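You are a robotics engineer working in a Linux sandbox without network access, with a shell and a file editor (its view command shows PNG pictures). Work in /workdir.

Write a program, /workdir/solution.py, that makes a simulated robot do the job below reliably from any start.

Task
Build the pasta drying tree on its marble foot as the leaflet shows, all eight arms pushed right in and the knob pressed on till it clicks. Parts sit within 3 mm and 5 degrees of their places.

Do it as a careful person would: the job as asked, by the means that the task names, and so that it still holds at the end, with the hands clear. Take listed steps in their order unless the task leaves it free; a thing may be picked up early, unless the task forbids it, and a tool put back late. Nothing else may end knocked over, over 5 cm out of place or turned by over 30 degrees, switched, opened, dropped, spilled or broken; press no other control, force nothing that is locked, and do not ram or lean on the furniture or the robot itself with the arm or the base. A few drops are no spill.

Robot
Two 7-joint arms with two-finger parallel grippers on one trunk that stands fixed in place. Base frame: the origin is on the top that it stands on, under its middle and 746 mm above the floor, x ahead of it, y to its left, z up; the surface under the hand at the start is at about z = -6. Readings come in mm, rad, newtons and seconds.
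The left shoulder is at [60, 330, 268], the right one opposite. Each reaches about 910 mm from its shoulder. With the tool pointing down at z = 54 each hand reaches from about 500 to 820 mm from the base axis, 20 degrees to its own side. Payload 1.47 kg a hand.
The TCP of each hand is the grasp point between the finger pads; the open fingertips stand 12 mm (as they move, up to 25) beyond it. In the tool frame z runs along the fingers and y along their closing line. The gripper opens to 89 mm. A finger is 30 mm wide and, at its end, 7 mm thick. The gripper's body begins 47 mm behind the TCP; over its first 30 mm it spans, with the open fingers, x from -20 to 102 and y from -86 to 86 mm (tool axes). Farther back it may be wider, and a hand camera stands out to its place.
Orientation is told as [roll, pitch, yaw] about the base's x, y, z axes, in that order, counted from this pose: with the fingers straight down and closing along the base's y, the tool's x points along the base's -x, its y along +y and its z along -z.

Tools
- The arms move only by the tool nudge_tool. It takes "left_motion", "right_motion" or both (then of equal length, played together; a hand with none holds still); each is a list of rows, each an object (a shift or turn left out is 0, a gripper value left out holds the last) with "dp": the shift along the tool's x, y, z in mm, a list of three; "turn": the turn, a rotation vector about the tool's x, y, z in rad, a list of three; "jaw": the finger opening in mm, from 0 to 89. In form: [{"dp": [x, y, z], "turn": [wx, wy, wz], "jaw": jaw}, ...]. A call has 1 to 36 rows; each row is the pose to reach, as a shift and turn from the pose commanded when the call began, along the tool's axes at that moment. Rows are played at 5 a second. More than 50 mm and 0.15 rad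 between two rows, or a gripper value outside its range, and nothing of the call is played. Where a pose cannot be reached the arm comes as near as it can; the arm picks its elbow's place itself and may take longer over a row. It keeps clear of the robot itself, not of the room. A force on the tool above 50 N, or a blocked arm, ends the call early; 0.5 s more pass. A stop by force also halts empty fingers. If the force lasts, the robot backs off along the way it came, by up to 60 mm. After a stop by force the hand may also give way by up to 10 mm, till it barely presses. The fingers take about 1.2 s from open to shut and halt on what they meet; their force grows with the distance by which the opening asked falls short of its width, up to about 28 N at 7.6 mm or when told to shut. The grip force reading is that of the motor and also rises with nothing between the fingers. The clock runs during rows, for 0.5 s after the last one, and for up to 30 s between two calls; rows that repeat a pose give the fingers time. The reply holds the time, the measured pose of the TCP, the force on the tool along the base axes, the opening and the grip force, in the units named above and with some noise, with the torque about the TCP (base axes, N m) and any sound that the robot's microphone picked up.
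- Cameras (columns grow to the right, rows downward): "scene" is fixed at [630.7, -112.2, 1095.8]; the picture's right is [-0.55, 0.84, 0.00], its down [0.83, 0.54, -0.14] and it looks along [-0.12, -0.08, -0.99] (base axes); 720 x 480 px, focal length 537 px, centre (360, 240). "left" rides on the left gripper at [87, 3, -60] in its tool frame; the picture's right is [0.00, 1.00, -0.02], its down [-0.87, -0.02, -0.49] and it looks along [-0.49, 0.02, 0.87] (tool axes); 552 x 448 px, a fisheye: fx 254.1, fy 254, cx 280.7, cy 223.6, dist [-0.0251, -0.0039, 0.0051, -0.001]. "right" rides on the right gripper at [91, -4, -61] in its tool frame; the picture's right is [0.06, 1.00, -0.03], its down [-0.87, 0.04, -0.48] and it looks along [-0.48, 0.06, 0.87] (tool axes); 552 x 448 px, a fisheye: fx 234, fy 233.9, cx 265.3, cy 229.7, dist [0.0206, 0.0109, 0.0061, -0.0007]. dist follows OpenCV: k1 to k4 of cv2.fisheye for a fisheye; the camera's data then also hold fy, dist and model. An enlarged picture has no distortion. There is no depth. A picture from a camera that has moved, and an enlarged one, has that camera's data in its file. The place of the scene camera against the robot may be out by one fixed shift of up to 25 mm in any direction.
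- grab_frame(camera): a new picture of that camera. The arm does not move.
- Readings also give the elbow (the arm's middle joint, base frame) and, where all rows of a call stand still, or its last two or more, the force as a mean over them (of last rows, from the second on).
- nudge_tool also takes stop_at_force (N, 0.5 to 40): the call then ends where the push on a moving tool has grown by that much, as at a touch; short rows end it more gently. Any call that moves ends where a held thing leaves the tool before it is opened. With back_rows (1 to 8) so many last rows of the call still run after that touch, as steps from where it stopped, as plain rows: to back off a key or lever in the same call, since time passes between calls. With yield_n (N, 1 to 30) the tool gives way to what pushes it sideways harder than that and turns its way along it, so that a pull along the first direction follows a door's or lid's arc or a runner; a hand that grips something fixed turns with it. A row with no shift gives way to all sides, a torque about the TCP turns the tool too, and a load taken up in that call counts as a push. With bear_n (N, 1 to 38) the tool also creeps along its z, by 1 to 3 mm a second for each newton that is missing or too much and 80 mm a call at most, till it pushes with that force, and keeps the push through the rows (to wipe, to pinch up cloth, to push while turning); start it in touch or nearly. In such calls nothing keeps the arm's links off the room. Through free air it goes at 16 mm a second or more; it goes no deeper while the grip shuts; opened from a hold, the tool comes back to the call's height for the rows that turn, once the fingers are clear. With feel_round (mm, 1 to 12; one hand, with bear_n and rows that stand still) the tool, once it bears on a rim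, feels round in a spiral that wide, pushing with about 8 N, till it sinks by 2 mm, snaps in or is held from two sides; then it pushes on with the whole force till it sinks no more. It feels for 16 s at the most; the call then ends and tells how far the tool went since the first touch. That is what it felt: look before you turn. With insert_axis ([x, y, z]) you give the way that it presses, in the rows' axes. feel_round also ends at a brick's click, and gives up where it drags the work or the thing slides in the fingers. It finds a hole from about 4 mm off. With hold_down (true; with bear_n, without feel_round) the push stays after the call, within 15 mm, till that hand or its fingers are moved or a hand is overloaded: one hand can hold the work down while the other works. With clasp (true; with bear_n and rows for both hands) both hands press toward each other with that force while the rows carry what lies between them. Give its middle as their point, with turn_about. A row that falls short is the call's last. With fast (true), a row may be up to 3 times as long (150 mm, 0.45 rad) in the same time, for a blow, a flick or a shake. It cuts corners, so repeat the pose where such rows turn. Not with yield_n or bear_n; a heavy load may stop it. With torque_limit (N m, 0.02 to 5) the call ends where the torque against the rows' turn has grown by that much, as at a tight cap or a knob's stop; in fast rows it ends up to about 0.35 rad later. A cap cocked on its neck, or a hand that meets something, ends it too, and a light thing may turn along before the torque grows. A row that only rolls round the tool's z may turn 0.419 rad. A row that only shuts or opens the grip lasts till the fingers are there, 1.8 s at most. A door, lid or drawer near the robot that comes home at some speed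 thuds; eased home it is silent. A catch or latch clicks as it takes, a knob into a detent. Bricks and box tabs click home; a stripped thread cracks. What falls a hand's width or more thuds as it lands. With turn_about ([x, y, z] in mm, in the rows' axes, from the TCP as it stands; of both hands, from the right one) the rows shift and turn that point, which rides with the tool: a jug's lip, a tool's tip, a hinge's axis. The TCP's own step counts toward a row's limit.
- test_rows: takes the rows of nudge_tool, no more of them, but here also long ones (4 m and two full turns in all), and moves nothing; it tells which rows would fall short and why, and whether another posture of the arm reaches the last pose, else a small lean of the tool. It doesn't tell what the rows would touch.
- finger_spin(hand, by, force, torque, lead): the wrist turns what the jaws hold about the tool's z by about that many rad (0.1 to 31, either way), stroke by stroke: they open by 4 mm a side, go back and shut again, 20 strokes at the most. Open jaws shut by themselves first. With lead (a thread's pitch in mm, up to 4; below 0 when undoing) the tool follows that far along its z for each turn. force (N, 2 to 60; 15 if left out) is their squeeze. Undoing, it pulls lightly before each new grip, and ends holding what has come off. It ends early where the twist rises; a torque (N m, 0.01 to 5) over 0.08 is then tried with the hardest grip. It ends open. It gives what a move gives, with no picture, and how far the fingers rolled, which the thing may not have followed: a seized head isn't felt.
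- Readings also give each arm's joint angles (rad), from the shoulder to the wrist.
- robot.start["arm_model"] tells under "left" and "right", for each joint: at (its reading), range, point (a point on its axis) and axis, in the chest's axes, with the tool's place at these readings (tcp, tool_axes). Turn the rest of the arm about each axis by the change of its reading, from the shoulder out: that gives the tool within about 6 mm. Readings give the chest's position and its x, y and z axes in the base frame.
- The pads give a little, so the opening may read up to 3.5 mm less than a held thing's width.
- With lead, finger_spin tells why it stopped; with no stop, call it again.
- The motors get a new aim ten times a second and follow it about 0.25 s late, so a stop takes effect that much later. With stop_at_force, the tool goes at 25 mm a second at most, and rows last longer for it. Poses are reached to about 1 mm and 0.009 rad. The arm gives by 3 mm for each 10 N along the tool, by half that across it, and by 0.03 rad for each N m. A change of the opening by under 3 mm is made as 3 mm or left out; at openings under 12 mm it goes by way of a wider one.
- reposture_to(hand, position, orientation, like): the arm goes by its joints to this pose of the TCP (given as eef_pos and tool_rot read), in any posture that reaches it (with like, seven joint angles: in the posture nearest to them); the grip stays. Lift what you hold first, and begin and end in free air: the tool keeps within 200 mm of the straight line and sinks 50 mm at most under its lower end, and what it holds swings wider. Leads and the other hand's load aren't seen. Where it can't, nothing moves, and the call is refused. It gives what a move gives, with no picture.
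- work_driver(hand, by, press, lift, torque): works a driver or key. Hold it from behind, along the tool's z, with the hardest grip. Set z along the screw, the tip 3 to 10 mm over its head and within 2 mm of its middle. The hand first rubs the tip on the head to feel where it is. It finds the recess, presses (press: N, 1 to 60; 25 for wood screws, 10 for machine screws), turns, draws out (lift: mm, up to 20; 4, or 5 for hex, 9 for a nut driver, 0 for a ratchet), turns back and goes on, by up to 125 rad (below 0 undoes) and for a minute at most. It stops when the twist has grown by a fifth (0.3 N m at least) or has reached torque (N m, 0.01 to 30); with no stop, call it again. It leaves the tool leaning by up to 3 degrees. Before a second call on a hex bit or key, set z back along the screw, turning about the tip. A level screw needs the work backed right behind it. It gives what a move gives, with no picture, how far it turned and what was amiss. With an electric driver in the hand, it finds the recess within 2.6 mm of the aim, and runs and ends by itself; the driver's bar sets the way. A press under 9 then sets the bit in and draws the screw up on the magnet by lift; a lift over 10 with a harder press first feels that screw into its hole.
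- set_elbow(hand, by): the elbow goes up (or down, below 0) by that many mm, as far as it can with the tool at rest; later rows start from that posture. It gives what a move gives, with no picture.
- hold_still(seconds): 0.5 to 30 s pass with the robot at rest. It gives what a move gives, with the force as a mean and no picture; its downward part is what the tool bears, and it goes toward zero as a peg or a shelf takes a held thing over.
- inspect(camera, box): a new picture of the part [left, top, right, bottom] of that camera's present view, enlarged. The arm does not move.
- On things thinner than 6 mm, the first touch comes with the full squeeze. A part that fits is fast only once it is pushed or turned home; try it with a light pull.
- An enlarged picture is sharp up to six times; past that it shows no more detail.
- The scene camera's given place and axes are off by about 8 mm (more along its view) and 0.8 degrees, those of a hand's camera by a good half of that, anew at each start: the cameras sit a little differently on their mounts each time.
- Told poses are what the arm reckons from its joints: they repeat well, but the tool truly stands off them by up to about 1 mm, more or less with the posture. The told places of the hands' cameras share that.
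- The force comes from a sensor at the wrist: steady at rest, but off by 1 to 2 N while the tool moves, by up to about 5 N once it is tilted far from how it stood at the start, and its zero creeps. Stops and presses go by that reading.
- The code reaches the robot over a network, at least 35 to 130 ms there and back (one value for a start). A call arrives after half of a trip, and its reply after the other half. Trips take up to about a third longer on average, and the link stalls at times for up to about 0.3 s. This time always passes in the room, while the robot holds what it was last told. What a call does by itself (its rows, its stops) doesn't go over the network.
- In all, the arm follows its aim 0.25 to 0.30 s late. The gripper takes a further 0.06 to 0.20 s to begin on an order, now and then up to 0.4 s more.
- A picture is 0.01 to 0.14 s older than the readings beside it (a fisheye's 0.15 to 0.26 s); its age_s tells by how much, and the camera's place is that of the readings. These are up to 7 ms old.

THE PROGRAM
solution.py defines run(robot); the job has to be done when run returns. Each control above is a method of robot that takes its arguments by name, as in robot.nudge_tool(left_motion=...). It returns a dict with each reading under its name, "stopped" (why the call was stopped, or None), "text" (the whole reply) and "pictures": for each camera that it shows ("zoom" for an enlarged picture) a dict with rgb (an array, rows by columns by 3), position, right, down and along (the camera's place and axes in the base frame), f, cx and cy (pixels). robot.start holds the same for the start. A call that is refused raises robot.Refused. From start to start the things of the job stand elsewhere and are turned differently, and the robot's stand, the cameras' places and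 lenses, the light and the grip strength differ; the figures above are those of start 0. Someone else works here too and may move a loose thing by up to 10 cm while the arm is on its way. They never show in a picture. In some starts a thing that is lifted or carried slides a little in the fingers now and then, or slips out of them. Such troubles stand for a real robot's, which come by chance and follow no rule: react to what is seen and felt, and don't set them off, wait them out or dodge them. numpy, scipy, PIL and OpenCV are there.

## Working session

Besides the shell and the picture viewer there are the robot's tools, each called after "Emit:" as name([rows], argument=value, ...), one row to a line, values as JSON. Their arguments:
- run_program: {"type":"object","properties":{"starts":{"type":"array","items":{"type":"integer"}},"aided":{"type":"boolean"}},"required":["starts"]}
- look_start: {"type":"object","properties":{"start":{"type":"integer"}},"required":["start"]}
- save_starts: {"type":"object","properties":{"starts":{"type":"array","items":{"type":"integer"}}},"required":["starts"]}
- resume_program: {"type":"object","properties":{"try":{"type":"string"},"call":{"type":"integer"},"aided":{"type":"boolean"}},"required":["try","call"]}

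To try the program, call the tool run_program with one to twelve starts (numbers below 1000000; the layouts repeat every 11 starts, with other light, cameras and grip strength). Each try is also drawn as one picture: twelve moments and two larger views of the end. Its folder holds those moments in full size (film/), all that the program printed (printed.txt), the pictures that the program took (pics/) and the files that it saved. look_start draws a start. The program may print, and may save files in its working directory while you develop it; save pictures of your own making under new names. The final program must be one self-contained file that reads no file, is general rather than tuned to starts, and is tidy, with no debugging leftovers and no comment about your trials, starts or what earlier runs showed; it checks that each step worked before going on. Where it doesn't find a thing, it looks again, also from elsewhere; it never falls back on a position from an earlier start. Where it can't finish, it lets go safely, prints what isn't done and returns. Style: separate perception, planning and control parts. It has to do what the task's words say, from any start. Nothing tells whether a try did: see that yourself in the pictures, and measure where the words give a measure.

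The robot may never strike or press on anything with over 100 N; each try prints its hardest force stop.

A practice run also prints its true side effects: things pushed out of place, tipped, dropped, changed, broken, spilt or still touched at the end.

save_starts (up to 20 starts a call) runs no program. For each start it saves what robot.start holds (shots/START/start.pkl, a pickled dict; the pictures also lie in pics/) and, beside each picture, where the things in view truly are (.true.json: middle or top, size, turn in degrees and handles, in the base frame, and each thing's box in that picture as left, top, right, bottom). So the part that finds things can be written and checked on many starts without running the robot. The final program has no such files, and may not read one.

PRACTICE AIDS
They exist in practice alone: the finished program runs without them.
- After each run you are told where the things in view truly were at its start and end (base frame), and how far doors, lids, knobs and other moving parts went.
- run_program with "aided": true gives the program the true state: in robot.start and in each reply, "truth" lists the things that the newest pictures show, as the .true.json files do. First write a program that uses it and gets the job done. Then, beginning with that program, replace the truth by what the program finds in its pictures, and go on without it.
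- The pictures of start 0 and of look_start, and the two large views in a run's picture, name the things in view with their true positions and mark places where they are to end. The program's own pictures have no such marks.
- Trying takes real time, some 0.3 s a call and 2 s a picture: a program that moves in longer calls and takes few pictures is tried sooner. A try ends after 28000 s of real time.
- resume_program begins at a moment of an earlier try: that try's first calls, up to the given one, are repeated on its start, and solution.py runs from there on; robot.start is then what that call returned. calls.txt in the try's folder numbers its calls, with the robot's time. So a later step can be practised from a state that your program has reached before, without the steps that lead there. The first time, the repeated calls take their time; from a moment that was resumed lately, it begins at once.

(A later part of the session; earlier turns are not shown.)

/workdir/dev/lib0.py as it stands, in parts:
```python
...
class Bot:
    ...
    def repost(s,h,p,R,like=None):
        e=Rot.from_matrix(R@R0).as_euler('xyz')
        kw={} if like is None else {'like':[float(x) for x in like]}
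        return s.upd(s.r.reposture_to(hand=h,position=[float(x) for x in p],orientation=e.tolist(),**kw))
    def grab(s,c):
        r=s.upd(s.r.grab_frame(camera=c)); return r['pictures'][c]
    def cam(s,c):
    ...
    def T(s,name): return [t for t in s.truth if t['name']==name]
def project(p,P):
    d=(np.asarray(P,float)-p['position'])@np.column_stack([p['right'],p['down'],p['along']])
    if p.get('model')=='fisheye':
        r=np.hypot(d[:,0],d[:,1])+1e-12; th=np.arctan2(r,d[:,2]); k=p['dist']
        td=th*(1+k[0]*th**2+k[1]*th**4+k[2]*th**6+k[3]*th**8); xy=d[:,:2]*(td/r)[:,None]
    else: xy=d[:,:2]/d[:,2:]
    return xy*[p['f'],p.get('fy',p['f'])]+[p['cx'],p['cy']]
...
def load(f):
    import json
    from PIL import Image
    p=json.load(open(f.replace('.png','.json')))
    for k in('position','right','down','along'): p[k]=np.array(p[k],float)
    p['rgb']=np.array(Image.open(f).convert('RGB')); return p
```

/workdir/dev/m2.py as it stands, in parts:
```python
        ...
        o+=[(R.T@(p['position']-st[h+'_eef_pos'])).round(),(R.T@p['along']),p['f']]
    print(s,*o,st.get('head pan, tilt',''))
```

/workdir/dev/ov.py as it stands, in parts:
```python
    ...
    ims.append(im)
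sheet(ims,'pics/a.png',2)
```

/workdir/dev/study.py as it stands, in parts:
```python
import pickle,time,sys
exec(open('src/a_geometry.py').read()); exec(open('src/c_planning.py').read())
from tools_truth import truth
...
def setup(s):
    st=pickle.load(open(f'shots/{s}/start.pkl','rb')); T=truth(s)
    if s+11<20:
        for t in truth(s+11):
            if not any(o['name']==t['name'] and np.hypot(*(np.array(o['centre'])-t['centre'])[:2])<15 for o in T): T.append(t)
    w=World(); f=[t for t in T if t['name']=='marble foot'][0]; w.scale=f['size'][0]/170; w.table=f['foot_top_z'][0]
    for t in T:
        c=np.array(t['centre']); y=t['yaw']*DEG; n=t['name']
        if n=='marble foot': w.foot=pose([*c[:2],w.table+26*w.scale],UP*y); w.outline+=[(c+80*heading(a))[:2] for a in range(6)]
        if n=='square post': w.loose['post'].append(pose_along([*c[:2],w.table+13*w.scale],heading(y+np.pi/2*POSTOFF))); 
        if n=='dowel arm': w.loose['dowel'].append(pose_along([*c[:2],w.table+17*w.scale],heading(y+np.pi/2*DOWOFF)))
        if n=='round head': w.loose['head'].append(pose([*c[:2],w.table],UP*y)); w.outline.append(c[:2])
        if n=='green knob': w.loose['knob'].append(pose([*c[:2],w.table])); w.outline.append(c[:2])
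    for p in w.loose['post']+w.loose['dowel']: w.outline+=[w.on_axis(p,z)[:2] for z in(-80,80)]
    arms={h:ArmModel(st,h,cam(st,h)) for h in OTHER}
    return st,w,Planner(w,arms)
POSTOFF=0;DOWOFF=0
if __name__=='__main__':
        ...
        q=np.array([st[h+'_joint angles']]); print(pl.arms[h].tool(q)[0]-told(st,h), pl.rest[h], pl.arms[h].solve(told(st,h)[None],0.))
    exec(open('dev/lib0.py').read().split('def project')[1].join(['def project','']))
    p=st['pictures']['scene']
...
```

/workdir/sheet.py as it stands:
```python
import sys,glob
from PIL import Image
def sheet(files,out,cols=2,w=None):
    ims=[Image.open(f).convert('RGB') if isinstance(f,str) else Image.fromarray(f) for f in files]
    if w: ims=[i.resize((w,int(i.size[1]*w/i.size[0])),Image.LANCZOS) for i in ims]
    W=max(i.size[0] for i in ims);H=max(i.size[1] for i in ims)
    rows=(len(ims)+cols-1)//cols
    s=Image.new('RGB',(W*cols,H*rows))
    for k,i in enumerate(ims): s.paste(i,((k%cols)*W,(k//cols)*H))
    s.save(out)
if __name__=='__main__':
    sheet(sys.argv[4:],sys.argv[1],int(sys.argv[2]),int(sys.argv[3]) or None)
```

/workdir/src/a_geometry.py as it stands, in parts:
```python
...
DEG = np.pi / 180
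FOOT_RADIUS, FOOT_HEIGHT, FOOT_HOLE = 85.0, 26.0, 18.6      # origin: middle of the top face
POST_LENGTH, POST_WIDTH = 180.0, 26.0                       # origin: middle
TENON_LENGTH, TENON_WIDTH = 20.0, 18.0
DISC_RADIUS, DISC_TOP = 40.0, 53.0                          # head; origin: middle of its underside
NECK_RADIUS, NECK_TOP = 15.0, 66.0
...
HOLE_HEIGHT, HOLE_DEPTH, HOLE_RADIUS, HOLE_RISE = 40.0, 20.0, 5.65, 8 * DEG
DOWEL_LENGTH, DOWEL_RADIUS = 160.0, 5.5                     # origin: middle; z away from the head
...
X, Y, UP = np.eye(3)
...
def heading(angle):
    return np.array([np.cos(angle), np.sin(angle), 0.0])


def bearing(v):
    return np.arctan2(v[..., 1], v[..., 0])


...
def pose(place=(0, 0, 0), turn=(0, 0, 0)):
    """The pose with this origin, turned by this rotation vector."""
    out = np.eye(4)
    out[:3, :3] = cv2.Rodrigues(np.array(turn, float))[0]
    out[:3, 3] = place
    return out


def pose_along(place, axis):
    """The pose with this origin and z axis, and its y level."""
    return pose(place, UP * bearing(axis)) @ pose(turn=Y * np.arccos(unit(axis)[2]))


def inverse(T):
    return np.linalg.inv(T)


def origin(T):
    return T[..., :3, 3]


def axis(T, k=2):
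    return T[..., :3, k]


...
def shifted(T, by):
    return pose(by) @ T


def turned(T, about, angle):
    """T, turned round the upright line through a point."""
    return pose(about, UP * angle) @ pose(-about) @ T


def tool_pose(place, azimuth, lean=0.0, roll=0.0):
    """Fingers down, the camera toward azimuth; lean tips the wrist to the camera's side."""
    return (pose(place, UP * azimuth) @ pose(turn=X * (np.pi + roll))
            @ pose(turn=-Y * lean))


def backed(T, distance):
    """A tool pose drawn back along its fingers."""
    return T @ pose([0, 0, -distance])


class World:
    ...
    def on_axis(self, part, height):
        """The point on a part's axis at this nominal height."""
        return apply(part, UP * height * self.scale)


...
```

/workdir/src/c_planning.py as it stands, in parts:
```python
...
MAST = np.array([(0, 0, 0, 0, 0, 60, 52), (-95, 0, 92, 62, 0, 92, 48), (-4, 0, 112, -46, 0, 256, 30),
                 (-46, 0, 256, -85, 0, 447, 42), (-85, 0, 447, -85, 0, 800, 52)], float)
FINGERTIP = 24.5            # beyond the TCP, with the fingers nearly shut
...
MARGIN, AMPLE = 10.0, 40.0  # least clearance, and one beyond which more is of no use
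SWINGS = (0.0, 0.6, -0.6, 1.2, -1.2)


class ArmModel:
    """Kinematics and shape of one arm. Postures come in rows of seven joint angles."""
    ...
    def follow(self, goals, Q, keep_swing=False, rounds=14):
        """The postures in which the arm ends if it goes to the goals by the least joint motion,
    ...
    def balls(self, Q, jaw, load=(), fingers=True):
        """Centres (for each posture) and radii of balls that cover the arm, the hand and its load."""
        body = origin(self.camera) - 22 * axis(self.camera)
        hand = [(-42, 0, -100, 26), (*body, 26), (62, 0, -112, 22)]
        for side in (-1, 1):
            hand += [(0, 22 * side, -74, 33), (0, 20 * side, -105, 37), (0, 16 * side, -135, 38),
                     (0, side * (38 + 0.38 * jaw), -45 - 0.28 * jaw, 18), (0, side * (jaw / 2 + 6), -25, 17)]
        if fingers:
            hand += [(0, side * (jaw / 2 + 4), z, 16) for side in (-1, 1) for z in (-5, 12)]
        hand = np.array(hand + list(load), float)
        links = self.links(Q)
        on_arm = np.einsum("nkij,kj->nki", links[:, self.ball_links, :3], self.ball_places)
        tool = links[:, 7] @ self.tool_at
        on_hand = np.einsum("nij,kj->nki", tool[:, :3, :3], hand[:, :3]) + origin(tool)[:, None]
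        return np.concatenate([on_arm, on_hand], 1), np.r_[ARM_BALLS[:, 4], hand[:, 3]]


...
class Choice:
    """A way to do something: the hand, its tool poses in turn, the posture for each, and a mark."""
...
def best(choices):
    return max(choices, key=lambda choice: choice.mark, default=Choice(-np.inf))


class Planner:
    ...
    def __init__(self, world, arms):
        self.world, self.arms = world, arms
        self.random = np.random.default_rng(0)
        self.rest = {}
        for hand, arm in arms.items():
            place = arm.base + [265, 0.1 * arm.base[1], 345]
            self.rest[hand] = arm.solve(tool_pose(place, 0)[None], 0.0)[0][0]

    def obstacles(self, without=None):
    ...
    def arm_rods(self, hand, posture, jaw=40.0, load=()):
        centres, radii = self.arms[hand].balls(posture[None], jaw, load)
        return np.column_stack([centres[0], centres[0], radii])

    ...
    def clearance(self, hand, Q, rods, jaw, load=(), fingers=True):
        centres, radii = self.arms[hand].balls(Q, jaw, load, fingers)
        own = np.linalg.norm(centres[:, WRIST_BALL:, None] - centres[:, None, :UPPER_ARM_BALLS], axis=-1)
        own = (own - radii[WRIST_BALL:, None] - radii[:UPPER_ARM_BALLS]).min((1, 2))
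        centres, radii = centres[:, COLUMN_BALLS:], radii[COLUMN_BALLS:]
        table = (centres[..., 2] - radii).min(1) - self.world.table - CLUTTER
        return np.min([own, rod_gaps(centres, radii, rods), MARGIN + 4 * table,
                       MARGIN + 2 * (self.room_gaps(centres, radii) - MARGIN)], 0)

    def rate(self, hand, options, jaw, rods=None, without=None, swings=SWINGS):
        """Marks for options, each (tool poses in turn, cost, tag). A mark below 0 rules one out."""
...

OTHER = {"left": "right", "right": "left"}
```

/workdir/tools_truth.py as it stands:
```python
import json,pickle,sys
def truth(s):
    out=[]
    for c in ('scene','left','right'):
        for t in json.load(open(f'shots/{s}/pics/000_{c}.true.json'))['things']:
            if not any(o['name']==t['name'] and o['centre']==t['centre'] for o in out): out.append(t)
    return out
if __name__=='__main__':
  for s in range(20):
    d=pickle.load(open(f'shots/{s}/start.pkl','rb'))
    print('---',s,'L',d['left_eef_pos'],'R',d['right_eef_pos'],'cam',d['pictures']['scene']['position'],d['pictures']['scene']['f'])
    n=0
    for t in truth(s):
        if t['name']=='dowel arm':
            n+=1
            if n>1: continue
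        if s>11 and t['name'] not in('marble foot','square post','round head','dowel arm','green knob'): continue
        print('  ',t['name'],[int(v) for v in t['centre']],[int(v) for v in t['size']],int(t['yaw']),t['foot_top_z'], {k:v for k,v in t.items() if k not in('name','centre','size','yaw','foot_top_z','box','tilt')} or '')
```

```bash
cd /workdir; sed -i 's/^POSTOFF=0;/POSTOFF=1;/' dev/study.py; python3 - <<'EOF'
s=open('src/c_planning.py').read()
s=s.replace('''

OTHER = {"left": "right", "right": "left"}
''','')
s=s.replace('''SWINGS = (0.0, 0.6, -0.6, 1.2, -1.2)
''','''SWINGS = (0.0, 0.6, -0.6, 1.2, -1.2)
OTHER = {"left": "right", "right": "left"}
OPENING = {"post": 55.0, "head": 50.0, "dowel": 21.0, "knob": 50.0}     # of the jaws, to take a part
''')
s+='''

class Tactics:
    """The ways to do each step of the job, and the best of them."""

    def __init__(self, world, planner):
        self.world, self.planner = world, planner

    def site(self):
        """The place nearest to the foot at which the tree's arms clear the robot all round."""
        world, s = self.world, self.world.scale
        here = origin(world.foot)
        shifts = np.array([r * heading(a) for r in range(0, 200, 6) for a in np.arange(36) * 10 * DEG])
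        places = (here + shifts)[:, :2]
        crown = (DISC_RADIUS + DOWEL_LENGTH - HOLE_DEPTH) * s
        lack = np.maximum(0, crown + 55 - np.linalg.norm(places - MAST[2, 3:5] * 0.75, axis=1))
        for arm in self.planner.arms.values():
            reach = np.linalg.norm(places - arm.base[:2], axis=1)
            lack += np.maximum(0, crown + 100 - reach) + np.maximum(0, reach - 640)
        things = [(world.on_axis(part, z)[:2], radius) for kind, radius, heights in
                  (("head", 45, [0]), ("knob", 20, [0]), ("dowel", 35, [-65, 0, 65]))
                  for part in world.loose[kind] for z in heights]
        for place, radius in things:
            least = min(FOOT_RADIUS * s + radius + 8, np.linalg.norm(here[:2] - place))
            for share in (0.5, 1.0):
                lack += 5 * np.maximum(0, least - np.linalg.norm((here + share * shifts)[:, :2] - place, axis=1))
        return here + shifts[np.argmin(3 * lack + np.linalg.norm(shifts, axis=1))]

    def grasps(self, kind, part):
        """Tool poses that hold a loose part, each with a cost and the part's pose as it is taken."""
        world, s = self.world, self.world.scale

        def at(point, azimuth, lean, lowest):
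            height = lowest + FINGERTIP * np.cos(lean) + 15 * abs(np.sin(lean))
            return backed(tool_pose(point, azimuth, lean), (height - point[2]) / np.cos(lean))

        if kind in ("head", "knob"):
            height, lowest, leans = ((60, DISC_TOP * s + 1.5, (0, 12, -12)) if kind == "head"
                                     else (12, 4.0, (0, 20, -20, 38, -38)))
            return [(at(world.on_axis(part, height), azimuth * DEG, lean * DEG, part[2, 3] + lowest),
                     abs(lean) * (2.5 if kind == "head" else 0.7), part)
                    for azimuth in range(0, 360, 30) for lean in leans]
        found = []
        for end in (1, -1):
            taken = pose_along(origin(part), end * axis(part))
            azimuth = bearing(axis(taken))
            if kind == "post":
                found += [(at(world.on_axis(taken, 12), azimuth + np.pi, -lean * DEG, world.table + 3), cost, taken)
                          for lean, cost in ((45, 0), (55, 6), (35, 12))]
                continue
            point = world.on_axis(taken, 18)
            raised = point[2] - world.table > 13
            lowest = max(point[2] - 9.5, world.table + 0.8)
            found += [(at(point, azimuth, lean * DEG, lowest), cost + 100 * axis(taken)[2], taken)
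                      for lean, cost in (((14, 0), (24, 8), (6, 6)) if raised else ((6, 0),))]
        return found

    def takings(self, hand, kind, part):
        """Ways to take a part: look, stand over it, grip. The option is the part's pose in the hand."""
        options = [([backed(shifted(grasp, UP * 35), 55), shifted(grasp, UP * 35), grasp], cost,
                    inverse(grasp) @ taken) for grasp, cost, taken in self.grasps(kind, part)]
        choices = self.planner.rate(hand, options, OPENING[kind], without=kind)
        return sorted((choice for choice in choices if choice.mark > 0), key=lambda choice: -choice.mark)

    def mounting(self, hand, kind, held):
        """The way to bring the post, head or knob down onto its place: over it, home, and what may follow."""
        world, s = self.world, self.world.scale
        grip = inverse(held)
        options = []
        if kind == "post":
            for k in range(4):
                home = world.foot @ pose(UP * (POST_LENGTH / 2 - TENON_LENGTH) * s, UP * k * np.pi / 2) @ grip
                moved = shifted(home, self.site() - origin(world.foot))
                options.append(([shifted(home, UP * 60), home, moved, backed(moved, 70)], 0, None))
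        elif kind == "head":
            top = world.foot @ pose(UP * (POST_LENGTH - 2 * TENON_LENGTH) * s)
            for k, other in itertools.product(range(8), (np.pi / 4, -np.pi / 4)):
                home = top @ pose(turn=UP * k * np.pi / 4) @ grip
                options.append(([shifted(home, UP * 60), home, turned(home, origin(top), other)], 0, other))
        else:
            for k in range(12):
                home = pose(world.on_axis(world.head, NECK_TOP), UP * k * np.pi / 6) @ grip
                options.append(([shifted(home, UP * 50), home], 0, None))
        return best(self.planner.rate(hand, options, OPENING[kind], without="tree"))

    def taking(self, kind, part):
        """The best way to take the post, head or knob from which it can also be mounted."""
        choices = []
        for hand in OTHER:
            for choice in self.takings(hand, kind, part)[:4]:
                choice.mark += self.mounting(hand, kind, choice.option).mark
                choices.append(choice)
        return best(choices)

    def neck_grip(self, azimuth):
        return tool_pose(self.world.on_axis(self.world.head, DISC_TOP) + UP * (FINGERTIP + 2), azimuth)

    def push_pose(self, dowel):
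        """The tool pose in which the side of the shut fingers touches this dowel's outer end."""
        end = self.world.on_axis(dowel, DOWEL_LENGTH / 2)
        return backed(tool_pose(end + 15 * axis(dowel), bearing(axis(dowel)), -np.arcsin(axis(dowel)[2])), 3)

    def fitting(self, hand, hole, held):
        """Ways for one hand to fit a dowel into a hole and for the other to hold the head by its neck."""
        seat = self.world.seat(hole)
        carried = [seat @ pose(UP * out) @ inverse(held) for out in (70, 10)]
        pushing = [self.push_pose(seat @ pose(UP * out)) for out in (22, 0)]
        grips = [self.neck_grip(bearing(axis(seat)) + side * 85 * DEG) for side in (1, -1)]
        holds = [([shifted(grip, UP * 55), grip], 0, None) for grip in grips]
        pairs = []
        for swing in SWINGS[:3]:
            fit = self.planner.rate(hand, [(carried + pushing, 0, hole)], 21, without="tree", swings=[swing])[0]
            if fit.mark > max([0] + [pair[0].mark for pair in pairs]):
                rods = np.vstack([self.planner.arm_rods(hand, posture, 12) for posture in fit.postures[[0, 1, 3]]])
                hold = best(self.planner.rate(OTHER[hand], holds, 36, rods, without="tree"))
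                fit.mark = min(fit.mark, hold.mark)
                pairs.append((fit, hold))
        return max(pairs, key=lambda pair: pair[0].mark, default=(Choice(-np.inf), None))

    def turning(self, angle):
        """The way to turn the whole tree on the table by one of its arms, held at the root."""
        world = self.world
        options = []
        for hole, side in itertools.product(world.filled, (1, -1)):
            dowel = world.seat(hole)
            grip = backed(tool_pose(world.on_axis(dowel, -32), bearing(side * axis(dowel))), 8)
            path = [turned(grip, origin(world.head), share * angle) for share in np.linspace(0, 1, 4)]
            options.append(([shifted(grip, UP * 50), *path, shifted(path[-1], UP * 50)], 0, hole))
        return best([choice for hand in OTHER if options
                     for choice in self.planner.rate(hand, options, 30, without="tree")])
'''
open('src/c_planning.py','w').write(s)
EOF
cat > dev/study2.py <<'EOF'
exec(open('dev/study.py').read().split("if __name__")[0])
def lean(T): return int(round(np.degrees(np.arcsin(-T[2,0]))))
for s in map(int,sys.argv[1:]):
    t0=time.time(); st,w,pl=setup(s); tc=Tactics(w,pl); site=tc.site()
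    print('== layout',s,'foot',origin(w.foot)[:2],'drag',(site-origin(w.foot))[:2], 'rest clear',[pl.clearance(h,pl.rest[h][None],pl.obstacles(),50) for h in OTHER])
    for kind in('post','head','knob'):
        c=tc.taking(kind,w.loose[kind][0])
        if c.hand:
            m=tc.mounting(c.hand,kind,c.option); print(kind,c.hand,'take %.0f mount %.0f'%(c.mark-m.mark,m.mark),'lean',lean(c.poses[2]),c.postures[2],m.postures[1])
        else: print(kind,'NONE',[len(tc.takings(h,kind,w.loose[kind][0])) for h in OTHER])
        if kind=='post': w.post_stands=True; w.foot[:3,3]=site
        if kind=='head':
            w.loose['head']=[]; w.head=pose(w.on_axis(w.foot,140))
            for h in OTHER:
                print(' picks',h,[(int(np.linalg.norm((origin(d)-site)[:2])),int(max(0,best(tc.takings(h,'dowel',d)).mark))) for d in w.loose['dowel']])
                g=tc.grasps('dowel',w.loose['dowel'][0])[0]; held=inverse(g[0])@g[2]
                print(' work',h,' '.join('%d:%d'%(a,max(0,tc.fitting(h,a/45,held)[0].mark)) for a in range(-180,180,15)))
            w.filled=set(range(8)); print(' turn',[int(max(0,tc.turning(a*DEG).mark)) for a in(45,-90,135)])
    print('time',round(time.time()-t0,1))
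EOF
python3 dev/study2.py 0 1 2 3 4 5 6 7 8 9 10
```

```text
== layout 0 foot [ 251. -212.] drag [41.57 24.  ] rest clear [array([54.13]), array([12.98])]
post right take 125 mount 140 lean -35 [ 0.79  0.26 -0.07  2.46 -1.38  0.52  2.35] [ 0.69  0.26 -0.    2.22 -0.11  1.62 -0.08]
head right take 140 mount 134 lean 0 [-0.01 -0.2  -0.    2.78  0.    0.56 -0.01] [ 0.55 -0.71 -0.    2.64  0.    1.21 -0.17]
 picks left [(358, 0), (318, 0), (279, 119), (251, 138), (173, 138), (197, 139), (225, 139), (258, 131)]
 work left -180:0 -165:0 -150:0 -135:0 -120:0 -105:0 -90:0 -75:0 -60:0 -45:0 -30:0 -15:0 0:0 15:0 30:0 45:0 60:0 75:0 90:0 105:0 120:0 135:0 150:0 165:0
 picks right [(358, 139), (318, 139), (279, 139), (251, 139), (173, 139), (197, 139), (225, 139), (258, 139)]
 work right -180:0 -165:0 -150:0 -135:0 -120:0 -105:0 -90:0 -75:0 -60:0 -45:0 -30:0 -15:0 0:0 15:0 30:0 45:0 60:0 75:0 90:0 105:0 120:0 135:0 150:0 165:0
 turn [139, 139, 138]
knob NONE [0, 0]
time 1.1
== layout 1 foot [394. -92.] drag [0. 0.] rest clear [array([53.91]), array([13.17])]
post right take 125 mount 140 lean -35 [ 0.44  0.68  0.04  1.77  0.79  0.89 -2.17] [ 0.88  0.69  0.    1.55 -0.4   1.79 -0.38]
head right take 140 mount 140 lean 0 [-0.05  0.32 -0.    2.13 -0.    0.69 -0.05] [ 0.62 -0.19  0.    2.25 -0.    1.08 -0.24]
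 picks left [(407, 0), (373, 0), (339, 0), (307, 0), (194, 139), (240, 124), (280, 114), (321, 0)]
 work left -180:0 -165:0 -150:0 -135:0 -120:0 -105:0 -90:0 -75:0 -60:0 -45:0 -30:0 -15:0 0:0 15:0 30:0 45:0 60:0 75:0 90:0 105:0 120:0 135:0 150:0 165:0
 picks right [(407, 137), (373, 137), (339, 137), (307, 137), (194, 139), (240, 139), (280, 139), (321, 139)]
 work right -180:0 -165:0 -150:0 -135:0 -120:0 -105:0 -90:0 -75:0 -60:0 -45:0 -30:0 -15:0 0:0 15:0 30:0 45:0 60:0 75:0 90:0 105:0 120:0 135:0 150:0 165:0
 turn [139, 139, 139]
knob NONE [0, 0]
time 1.2
== layout 2 foot [366. -98.] drag [0. 0.] rest clear [array([54.05]), array([13.1])]
post right take 124 mount 140 lean -35 [ 0.67  0.58  0.05  1.93  0.84  0.83 -2.22] [ 0.57  0.74 -0.    1.46  0.1   1.9   0.1 ]
head right take 140 mount 140 lean 0 [ 0.03  0.12 -0.    2.41 -0.    0.61  0.03] [ 0.65 -0.28  0.    2.34 -0.    1.08  0.33]
 picks left [(368, 0), (345, 0), (293, 0), (255, 0), (265, 130), (304, 114), (343, 0), (401, 0)]
 work left -180:0 -165:0 -150:0 -135:0 -120:0 -105:0 -90:0 -75:0 -60:0 -45:0 -30:0 -15:0 0:0 15:0 30:0 45:0 60:0 75:0 90:0 105:0 120:0 135:0 150:0 165:0
 picks right [(368, 139), (345, 139), (293, 139), (255, 139), (265, 139), (304, 139), (343, 139), (401, 119)]
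 work right -180:0 -165:0 -150:0 -135:0 -120:0 -105:0 -90:0 -75:0 -60:0 -45:0 -30:0 -15:0 0:0 15:0 30:0 45:0 60:0 75:0 90:0 105:0 120:0 135:0 150:0 165:0
 turn [139, 139, 139]
knob left take 102 mount 140 lean 20 [ 1.44  0.37 -0.08  2.29 -0.75  0.34 -1.6 ] [ 0.96  0.54  0.    1.24 -0.03  1.72 -0.08]
time 1.2
== layout 3 foot [165.  62.] drag [36.  0.] rest clear [array([85.66]), array([13.5])]
post left take 125 mount 140 lean -35 [ 0.61  0.19  0.02  2.57  1.77  0.41 -2.44] [0.74 0.24 0.01 2.25 0.5  1.52 0.36]
head right take 86 mount 140 lean -12 [ 2.25 -0.73 -0.76  2.99 -0.54  1.03 -2.68] [ 1.24 -0.36 -0.    2.41 -0.03  0.88  0.14]
 picks left [(297, 138), (253, 138), (210, 138), (166, 138), (287, 139), (318, 138), (350, 135), (384, 134)]
 work left -180:0 -165:0 -150:0 -135:0 -120:0 -105:0 -90:0 -75:0 -60:0 -45:0 -30:0 -15:0 0:0 15:0 30:0 45:0 60:0 75:0 90:0 105:0 120:0 135:0 150:0 165:0
 picks right [(297, 139), (253, 139), (210, 139), (166, 139), (287, 137), (318, 113), (350, 0), (384, 0)]
 work right -180:0 -165:0 -150:0 -135:0 -120:0 -105:0 -90:0 -75:0 -60:0 -45:0 -30:0 -15:0 0:0 15:0 30:0 45:0 60:0 75:0 90:0 105:0 120:0 135:0 150:0 165:0
 turn [139, 139, 139]
knob right take 103 mount 140 lean 0 [ 0.87  0.91  1.03  1.88 -0.97  0.96  0.27] [ 1.23 -0.2   0.    2.16  0.    1.18  0.18]
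time 1.2
== layout 4 foot [171.  89.] drag [ 31.18 -18.  ] rest clear [array([60.07]), array([13.21])]
post right take 122 mount 139 lean -45 [ 1.02  0.5   0.    2.12  2.05  0.4  -2.46] [0.96 0.37 0.   1.96 0.62 1.38 0.65]
head left take 113 mount 140 lean 0 [ 1.63  0.21  0.    2.27  0.    0.67 -2.03] [ 1.07 -0.63 -0.    2.53 -0.    1.25 -0.33]
 picks left [(290, 138), (246, 138), (201, 138), (158, 138), (288, 131), (332, 131), (375, 131), (440, 133)]
 work left -180:0 -165:0 -150:0 -135:0 -120:0 -105:0 -90:0 -75:0 -60:0 -45:0 -30:0 -15:0 0:0 15:0 30:110 45:110 60:0 75:0 90:0 105:0 120:0 135:0 150:111 165:111
 picks right [(290, 135), (246, 139), (201, 139), (158, 139), (288, 0), (332, 0), (375, 0), (440, 0)]
 work right -180:0 -165:0 -150:0 -135:111 -120:0 -105:0 -90:0 -75:110 -60:110 -45:110 -30:0 -15:0 0:0 15:0 30:0 45:0 60:0 75:0 90:0 105:0 120:0 135:0 150:0 165:0
 turn [139, 139, 139]
knob right take 87 mount 140 lean -20 [ 0.99  1.05  1.11  1.66 -1.11  1.47  2.94] [ 1.26 -0.45  0.    2.45 -0.1   0.79  0.27]
time 1.0
== layout 5 foot [ 325. -178.] drag [0. 0.] rest clear [array([54.03]), array([13.02])]
post left take 124 mount 134 lean -35 [ 0.91  0.53 -0.05  2.   -0.83  0.84  2.27] [ 1.62  0.3  -0.61  2.3   2.29  0.55  0.7 ]
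head right take 140 mount 140 lean 0 [ 0.05  0.05 -0.    2.5  -0.    0.59  0.05] [ 0.52 -0.57 -0.    2.57 -0.    1.14 -0.33]
 picks left [(328, 0), (298, 0), (268, 0), (242, 0), (313, 139), (352, 139), (392, 139), (431, 139)]
 work left -180:0 -165:0 -150:0 -135:0 -120:0 -105:0 -90:0 -75:0 -60:0 -45:0 -30:0 -15:0 0:0 15:0 30:0 45:0 60:0 75:0 90:0 105:0 120:0 135:0 150:0 165:0
 picks right [(328, 139), (298, 139), (268, 139), (242, 139), (313, 139), (352, 139), (392, 139), (431, 133)]
 work right -180:0 -165:0 -150:0 -135:0 -120:0 -105:0 -90:0 -75:0 -60:0 -45:0 -30:0 -15:0 0:0 15:0 30:0 45:0 60:0 75:0 90:0 105:0 120:0 135:0 150:0 165:0
 turn [139, 139, 138]
knob right take 117 mount 140 lean 20 [1.1  0.22 0.02 2.41 0.26 0.82 0.39] [ 0.52 -0.24 -0.    2.22 -0.    1.51 -0.  ]
time 1.1
== layout 6 foot [ 417. -119.] drag [0. 0.] rest clear [array([53.81]), array([13.06])]
post right take 125 mount 139 lean -35 [ 0.91  0.65 -0.05  1.83 -0.86  0.81  2.13] [0.12 0.47 0.   1.92 0.67 1.52 0.55]
head right take 140 mount 140 lean 0 [-0.06  0.06 -0.    2.48 -0.    0.6  -0.06] [ 0.53 -0.19 -0.    2.21 -0.    1.12  0.27]
 picks left [(288, 0), (246, 0), (204, 0), (162, 138), (189, 139), (225, 139), (262, 139), (302, 139)]
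 work left -180:0 -165:0 -150:0 -135:0 -120:0 -105:0 -90:0 -75:0 -60:0 -45:0 -30:0 -15:0 0:0 15:0 30:0 45:0 60:0 75:0 90:0 105:0 120:0 135:0 150:0 165:0
 picks right [(288, 139), (246, 139), (204, 139), (162, 139), (189, 139), (225, 139), (262, 139), (302, 139)]
 work right -180:0 -165:0 -150:0 -135:0 -120:0 -105:0 -90:0 -75:0 -60:0 -45:0 -30:0 -15:0 0:0 15:0 30:0 45:0 60:0 75:0 90:0 105:0 120:0 135:0 150:0 165:0
 turn [139, 139, 139]
knob left take 111 mount 140 lean 0 [1.33 0.38 0.   2.22 0.   0.54 0.81] [ 0.9   0.34 -0.    1.52  0.    1.28 -0.15]
time 1.2
== layout 7 foot [431. -69.] drag [0. 0.] rest clear [array([53.85]), array([13.28])]
post right take 125 mount 139 lean -35 [ 0.95  0.75 -0.04  1.63 -0.73  0.98  2.15] [ 0.31  0.75 -0.    1.45  0.51  1.77  0.5 ]
head right take 140 mount 140 lean 0 [-0.03 -0.08 -0.    2.65  0.    0.58 -0.03] [ 0.61 -0.05  0.    2.09  0.    1.1  -0.28]
 picks left [(274, 0), (235, 0), (197, 0), (161, 138), (309, 137), (340, 131), (372, 0), (405, 0)]
 work left -180:0 -165:0 -150:0 -135:0 -120:0 -105:0 -90:0 -75:0 -60:0 -45:0 -30:0 -15:0 0:0 15:0 30:0 45:0 60:0 75:0 90:0 105:0 120:0 135:0 150:0 165:0
 picks right [(274, 137), (235, 139), (197, 139), (161, 139), (309, 139), (340, 139), (372, 128), (405, 0)]
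 work right -180:0 -165:0 -150:0 -135:0 -120:0 -105:0 -90:0 -75:0 -60:0 -45:0 -30:0 -15:0 0:0 15:0 30:0 45:0 60:0 75:0 90:0 105:0 120:0 135:0 150:0 165:0
 turn [139, 139, 139]
knob right take 128 mount 140 lean 0 [ 1.16  0.08 -0.    2.66  0.    0.41  0.11] [ 0.61 -0.06  0.    2.06  0.    1.14  0.09]
time 1.2
== layout 8 foot [158.  18.] drag [42.  0.] rest clear [array([53.84]), array([12.94])]
post left take 124 mount 140 lean -35 [ 0.26  0.12  0.07  2.65  1.05  0.71 -2.55] [0.81 0.3  0.01 2.18 0.58 1.5  0.42]
head left take 109 mount 140 lean 0 [ 1.52  0.22  0.    2.27 -0.    0.65 -1.1 ] [ 1.15 -0.44  0.    2.44 -0.    1.14 -0.21]
 picks left [(351, 0), (318, 111), (288, 131), (263, 137), (306, 139), (335, 139), (366, 139), (399, 139)]
 work left -180:0 -165:0 -150:0 -135:0 -120:0 -105:0 -90:0 -75:0 -60:0 -45:0 -30:0 -15:0 0:0 15:0 30:0 45:0 60:0 75:0 90:0 105:0 120:0 135:0 150:0 165:0
 picks right [(351, 122), (318, 125), (288, 131), (263, 137), (306, 130), (335, 130), (366, 125), (399, 100)]
 work right -180:0 -165:0 -150:0 -135:0 -120:0 -105:0 -90:0 -75:0 -60:0 -45:0 -30:0 -15:0 0:0 15:0 30:0 45:0 60:0 75:0 90:0 105:0 120:0 135:0 150:0 165:0
 turn [139, 139, 139]
knob right take 95 mount 140 lean 20 [ 0.99  0.97  0.58  1.28 -0.53  1.39  0.06] [ 1.16 -0.02  0.    1.95  0.04  1.56  0.11]
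time 1.0
== layout 9 foot [295. -41.] drag [0. 0.] rest clear [array([54.12]), array([12.81])]
post right take 124 mount 140 lean -35 [ 0.61  0.68  0.04  1.76  0.77  0.91 -2.19] [ 0.83  0.68 -0.    1.52  0.08  1.89  0.08]
head right take 140 mount 140 lean 0 [ 0.17  0.07 -0.    2.46 -0.    0.61 -0.35] [ 0.89 -0.34 -0.    2.33 -0.    1.15 -0.02]
 picks left [(432, 0), (393, 0), (357, 0), (321, 138), (229, 136), (273, 131), (317, 130), (386, 124)]
 work left -180:0 -165:0 -150:0 -135:0 -120:0 -105:0 -90:0 -75:0 -60:0 -45:0 -30:110 -15:109 0:109 15:109 30:109 45:108 60:108 75:109 90:109 105:0 120:0 135:0 150:109 165:0
 picks right [(432, 137), (393, 137), (357, 137), (321, 139), (229, 139), (273, 138), (317, 107), (386, 0)]
 work right -180:0 -165:109 -150:110 -135:0 -120:0 -105:0 -90:0 -75:108 -60:108 -45:108 -30:0 -15:0 0:0 15:0 30:0 45:0 60:0 75:0 90:0 105:0 120:0 135:102 150:105 165:0
 turn [139, 139, 139]
knob NONE [0, 0]
time 1.3
== layout 10 foot [ 349. -126.] drag [0. 0.] rest clear [array([53.7]), array([13.7])]
post right take 125 mount 140 lean -35 [ 0.86  0.33 -0.06  2.35 -1.52  0.42  2.25] [ 0.87  0.55  0.    1.78 -0.32  1.73 -0.29]
head right take 133 mount 140 lean 0 [-0.22 -0.34  0.    2.9   0.    0.58  0.3 ] [ 0.61 -0.39 -0.    2.42  0.    1.12 -0.05]
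 picks left [(305, 0), (267, 0), (235, 0), (205, 132), (209, 139), (248, 139), (285, 138), (327, 129)]
 work left -180:0 -165:0 -150:0 -135:0 -120:0 -105:0 -90:0 -75:0 -60:0 -45:0 -30:0 -15:0 0:0 15:0 30:0 45:0 60:0 75:0 90:0 105:0 120:0 135:0 150:0 165:0
 picks right [(305, 139), (267, 139), (235, 139), (205, 139), (209, 139), (248, 139), (285, 139), (327, 139)]
 work right -180:0 -165:0 -150:0 -135:0 -120:0 -105:0 -90:0 -75:0 -60:0 -45:0 -30:0 -15:0 0:0 15:0 30:0 45:0 60:0 75:0 90:0 105:0 120:0 135:0 150:0 165:0
 turn [139, 139, 139]
knob left take 102 mount 140 lean -20 [ 1.59  0.37 -0.07  2.27 -0.72  0.41  1.66] [ 1.   -0.04  0.    2.14  0.02  0.69 -0.06]
time 1.1
```

```bash
cd /workdir; python3 - <<'EOF'
s=open('src/c_planning.py').read()
s=s.replace("arm.base + [265, 0.1 * arm.base[1], 345]","arm.base + [300, 0.15 * arm.base[1], 345]")
s=s.replace("MARGIN + 4 * table,","MARGIN + 15 * table,")
s=s.replace("hand = [(-42, 0, -100, 26),","hand = [(-38, 0, -90, 22), (-38, 0, -112, 22),")
s=s.replace("(0, 20 * side, -105, 37), (0, 16 * side, -135, 38)","(0, 17 * side, -105, 36), (0, 13 * side, -135, 38)")
s=s.replace("((14, 0), (24, 8), (6, 6))","((20, 0), (27, 8), (13, 8))")
s=s.replace("""            point = world.on_axis(taken, 18)
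            raised = point[2] - world.table > 13
""","""            raised = world.on_axis(taken, 60)[2] - world.table > 11
            point = world.on_axis(taken, 18 if raised else 45)
""")
s=s.replace("(0, 20, -20, 38, -38)","(0, 20, -20, 35, -35, -50)").replace("else 0.7), part)","else 0.4), part)")
s=s.replace("""        options = [([backed(shifted(grasp, UP * 35), 55), shifted(grasp, UP * 35), grasp], cost,
                    inverse(grasp) @ taken) for grasp, cost, taken in self.grasps(kind, part)]
""","""        options = []
        for grasp, cost, taken in self.grasps(kind, part):
            over = shifted(grasp, UP * 30) if kind == "dowel" else backed(shifted(grasp, UP * 10), 35)
            options.append(([backed(over, 55), over, grasp], cost, inverse(grasp) @ taken))
""")
open('src/c_planning.py','w').write(s)
s=open('dev/study2.py').read()
s=s.replace("""        c=tc.taking(kind,w.loose[kind][0])
""","""        if kind=='knob':
            out=[]
            for a in(0,11,22,34):
                w.head=pose(origin(w.head),UP*a*DEG); c=tc.taking(kind,w.loose[kind][0]); out.append((c.hand[0],int(c.mark-140),lean(c.poses[2])) if c.hand else None)
            print('knob',out); continue
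        c=tc.taking(kind,w.loose[kind][0])
""").replace(",c.postures[2],m.postures[1])",")").replace("' '.join('%d:%d'%(a,max(0,tc.fitting(h,a/45,held)[0].mark)) for a in range(-180,180,15))","' '.join('%d:%d'%(a,m-100) for a in range(-180,180,15) for m in [tc.fitting(h,a/45,held)[0].mark] if m>0)")
s=s.replace("                print(' picks'","                0 and print(' picks'").replace("print(' turn'","0 and print(' turn'").replace("    print('time'","    0 and print('time'")
open('dev/study2.py','w').write(s)
EOF
python3 dev/study2.py 0 1 2 3 4 5 6 7 8 9 10
```

```text
== layout 0 foot [ 251. -212.] drag [41.57 24.  ] rest clear [array([76.]), array([72.78])]
post right take 138 mount 140 lean -45
head right take 140 mount 134 lean 0
 work left 15:19 30:19 45:19 60:19 75:20 90:20 105:20 120:18 135:12
 work right -60:10 135:10
knob [('l', 95, -50), ('l', 91, -50), None, ('l', 95, -35)]
== layout 1 foot [394. -92.] drag [0. 0.] rest clear [array([82.]), array([72.95])]
post right take 138 mount 140 lean -45
head right take 140 mount 140 lean 0
 work left 15:19 30:19 45:19 60:19 75:19 90:20 105:20 120:12 135:19
 work right -105:20 -90:19 -75:19 -60:19 150:7 165:15
knob [('l', 87, -50), None, ('r', 89, -50), ('l', 94, -50)]
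== layout 2 foot [366. -98.] drag [0. 0.] rest clear [array([76.]), array([72.89])]
post right take 138 mount 140 lean -45
head right take 140 mount 140 lean 0
 work left 15:16 30:16 45:16 60:16 75:16 90:16 105:17 135:17 150:8
 work right -105:16 -90:16 -75:16 -60:16 150:4 165:13
knob [('l', 110, 20), ('l', 109, 20), ('l', 110, 20), ('l', 110, 20)]
== layout 3 foot [165.  62.] drag [36.  0.] rest clear [array([114.16]), array([73.28])]
post right take 138 mount 140 lean -45
head right take 86 mount 140 lean -12
 work left -15:17 0:28 15:28 30:28 45:28 60:14
 work right -135:22 -60:27 -45:28 -30:28
knob [('l', 99, -20), ('l', 100, -20), ('r', 91, -20), ('r', 91, -20)]
== layout 4 foot [171.  89.] drag [ 31.18 -18.  ] rest clear [array([110.26]), array([72.99])]
post left take 137 mount 139 lean -45
head left take 114 mount 140 lean 0
 work left -15:14 15:15 30:31 45:30 150:31 165:27
 work right -135:19 -60:30 -45:30 -30:14
knob [('l', 100, -20), None, ('l', 97, -20), ('l', 97, -20)]
== layout 5 foot [ 325. -178.] drag [0. 0.] rest clear [array([76.]), array([72.83])]
post left take 138 mount 134 lean -45
head right take 140 mount 140 lean 0
 work left 15:16 30:16 45:16 60:17 75:17 90:17 105:18 120:3
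 work right -90:17 135:3
knob [('l', 129, 20), ('r', 120, 20), ('l', 119, -35), ('r', 120, 20)]
== layout 6 foot [ 417. -119.] drag [0. 0.] rest clear [array([80.]), array([72.88])]
post right take 138 mount 140 lean -45
head right take 140 mount 140 lean 0
 work left 30:25 45:25 60:25 75:25 90:26 105:26 120:26 135:22
 work right -120:11 -105:26 -90:25 -75:25 -60:15 135:2 150:18 165:22
knob [('r', 124, 20), ('r', 127, 20), ('l', 126, 0), ('l', 122, 0)]
== layout 7 foot [431. -69.] drag [0. 0.] rest clear [array([70.]), array([73.07])]
post right take 138 mount 140 lean -45
head right take 140 mount 140 lean 0
 work left 30:18 60:17 75:18 90:18 105:19 120:19 135:16 150:2
 work right -180:18 -120:10 -105:19 -90:18 -75:18 -60:15 165:11
knob [('r', 123, 0), ('r', 129, 0), ('l', 117, -35), ('r', 131, 20)]
== layout 8 foot [158.  18.] drag [42.  0.] rest clear [array([116.38]), array([72.74])]
post left take 137 mount 139 lean -45
head left take 113 mount 140 lean 0
 work left -15:17 0:25 15:24 30:24 45:24
 work right -60:23 -45:24 -30:24
knob [('r', 112, 20), ('r', 127, 20), ('r', 127, 20), ('r', 113, 20)]
== layout 9 foot [295. -41.] drag [0. 0.] rest clear [array([116.63]), array([72.62])]
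post right take 138 mount 140 lean -45
head right take 140 mount 140 lean 0
 work left -30:13 -15:30 0:29 15:29 30:29 45:29 60:29 75:29 90:12 150:7
 work right -165:26 -75:29 -60:29 -45:28 150:17
knob [None, None, None, None]
== layout 10 foot [ 349. -126.] drag [0. 0.] rest clear [array([76.]), array([73.49])]
post right take 138 mount 140 lean -45
head right take 133 mount 140 lean 0
 work left 15:20 30:20 45:20 60:20 75:20 90:20 105:21 120:4 135:19 150:17
 work right -90:20 -75:20 -60:19 150:13 165:12
knob [('l', 107, 20), ('r', 110, -20), ('r', 110, -20), ('l', 107, 20)]
```

```bash
cd /workdir; cat > dev/ov2.py <<'EOF'
exec(open('dev/lib0.py').read())
from sheet import sheet
import sys
ims=[]
for s in range(20):
    st=pickle.load(open(f'shots/{s}/start.pkl','rb'))
    if 'head pan, tilt' in st: print(s,st['head pan, tilt'])
    for c in('scene','left','right'):
        p=st['pictures'][c]; H,W=p['rgb'].shape[:2]
        if (np.array([0,0,90])-p['position'])@p['along']<50: continue
        u=project(p,[[20,0,80]])[0]
        if not(30<u[0]<W-30 and 30<u[1]<H-30) or c!='scene': continue
        r=p['f']*170/np.linalg.norm(p['position']-[20,0,80]); k=180/r
        M=np.array([[k,0,180-k*u[0]],[0,k,180-k*u[1]]]); im=cv2.warpAffine(p['rgb'],M,(360,360),flags=cv2.INTER_CUBIC)
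        im=(255*(im/255)**0.6).astype(np.uint8)
        for z in(100,115):
            P=project(p,[[92,25,z],[92,-25,z],[-116,-25,z],[-116,25,z]])*k+M[:,2]
            cv2.polylines(im,[P.astype(np.int32)],True,(255,0,0),1)
        cv2.putText(im,f'{s}',(5,20),0,0.7,(255,255,0),2); ims.append(im)
sheet(ims,'pics/a.png',4)
EOF
python3 dev/ov2.py
```

```text
4 [0.339, 1.206]
8 [0.03, 1.089]
15 [0.319, 1.201]
19 [0.016, 1.157]
```

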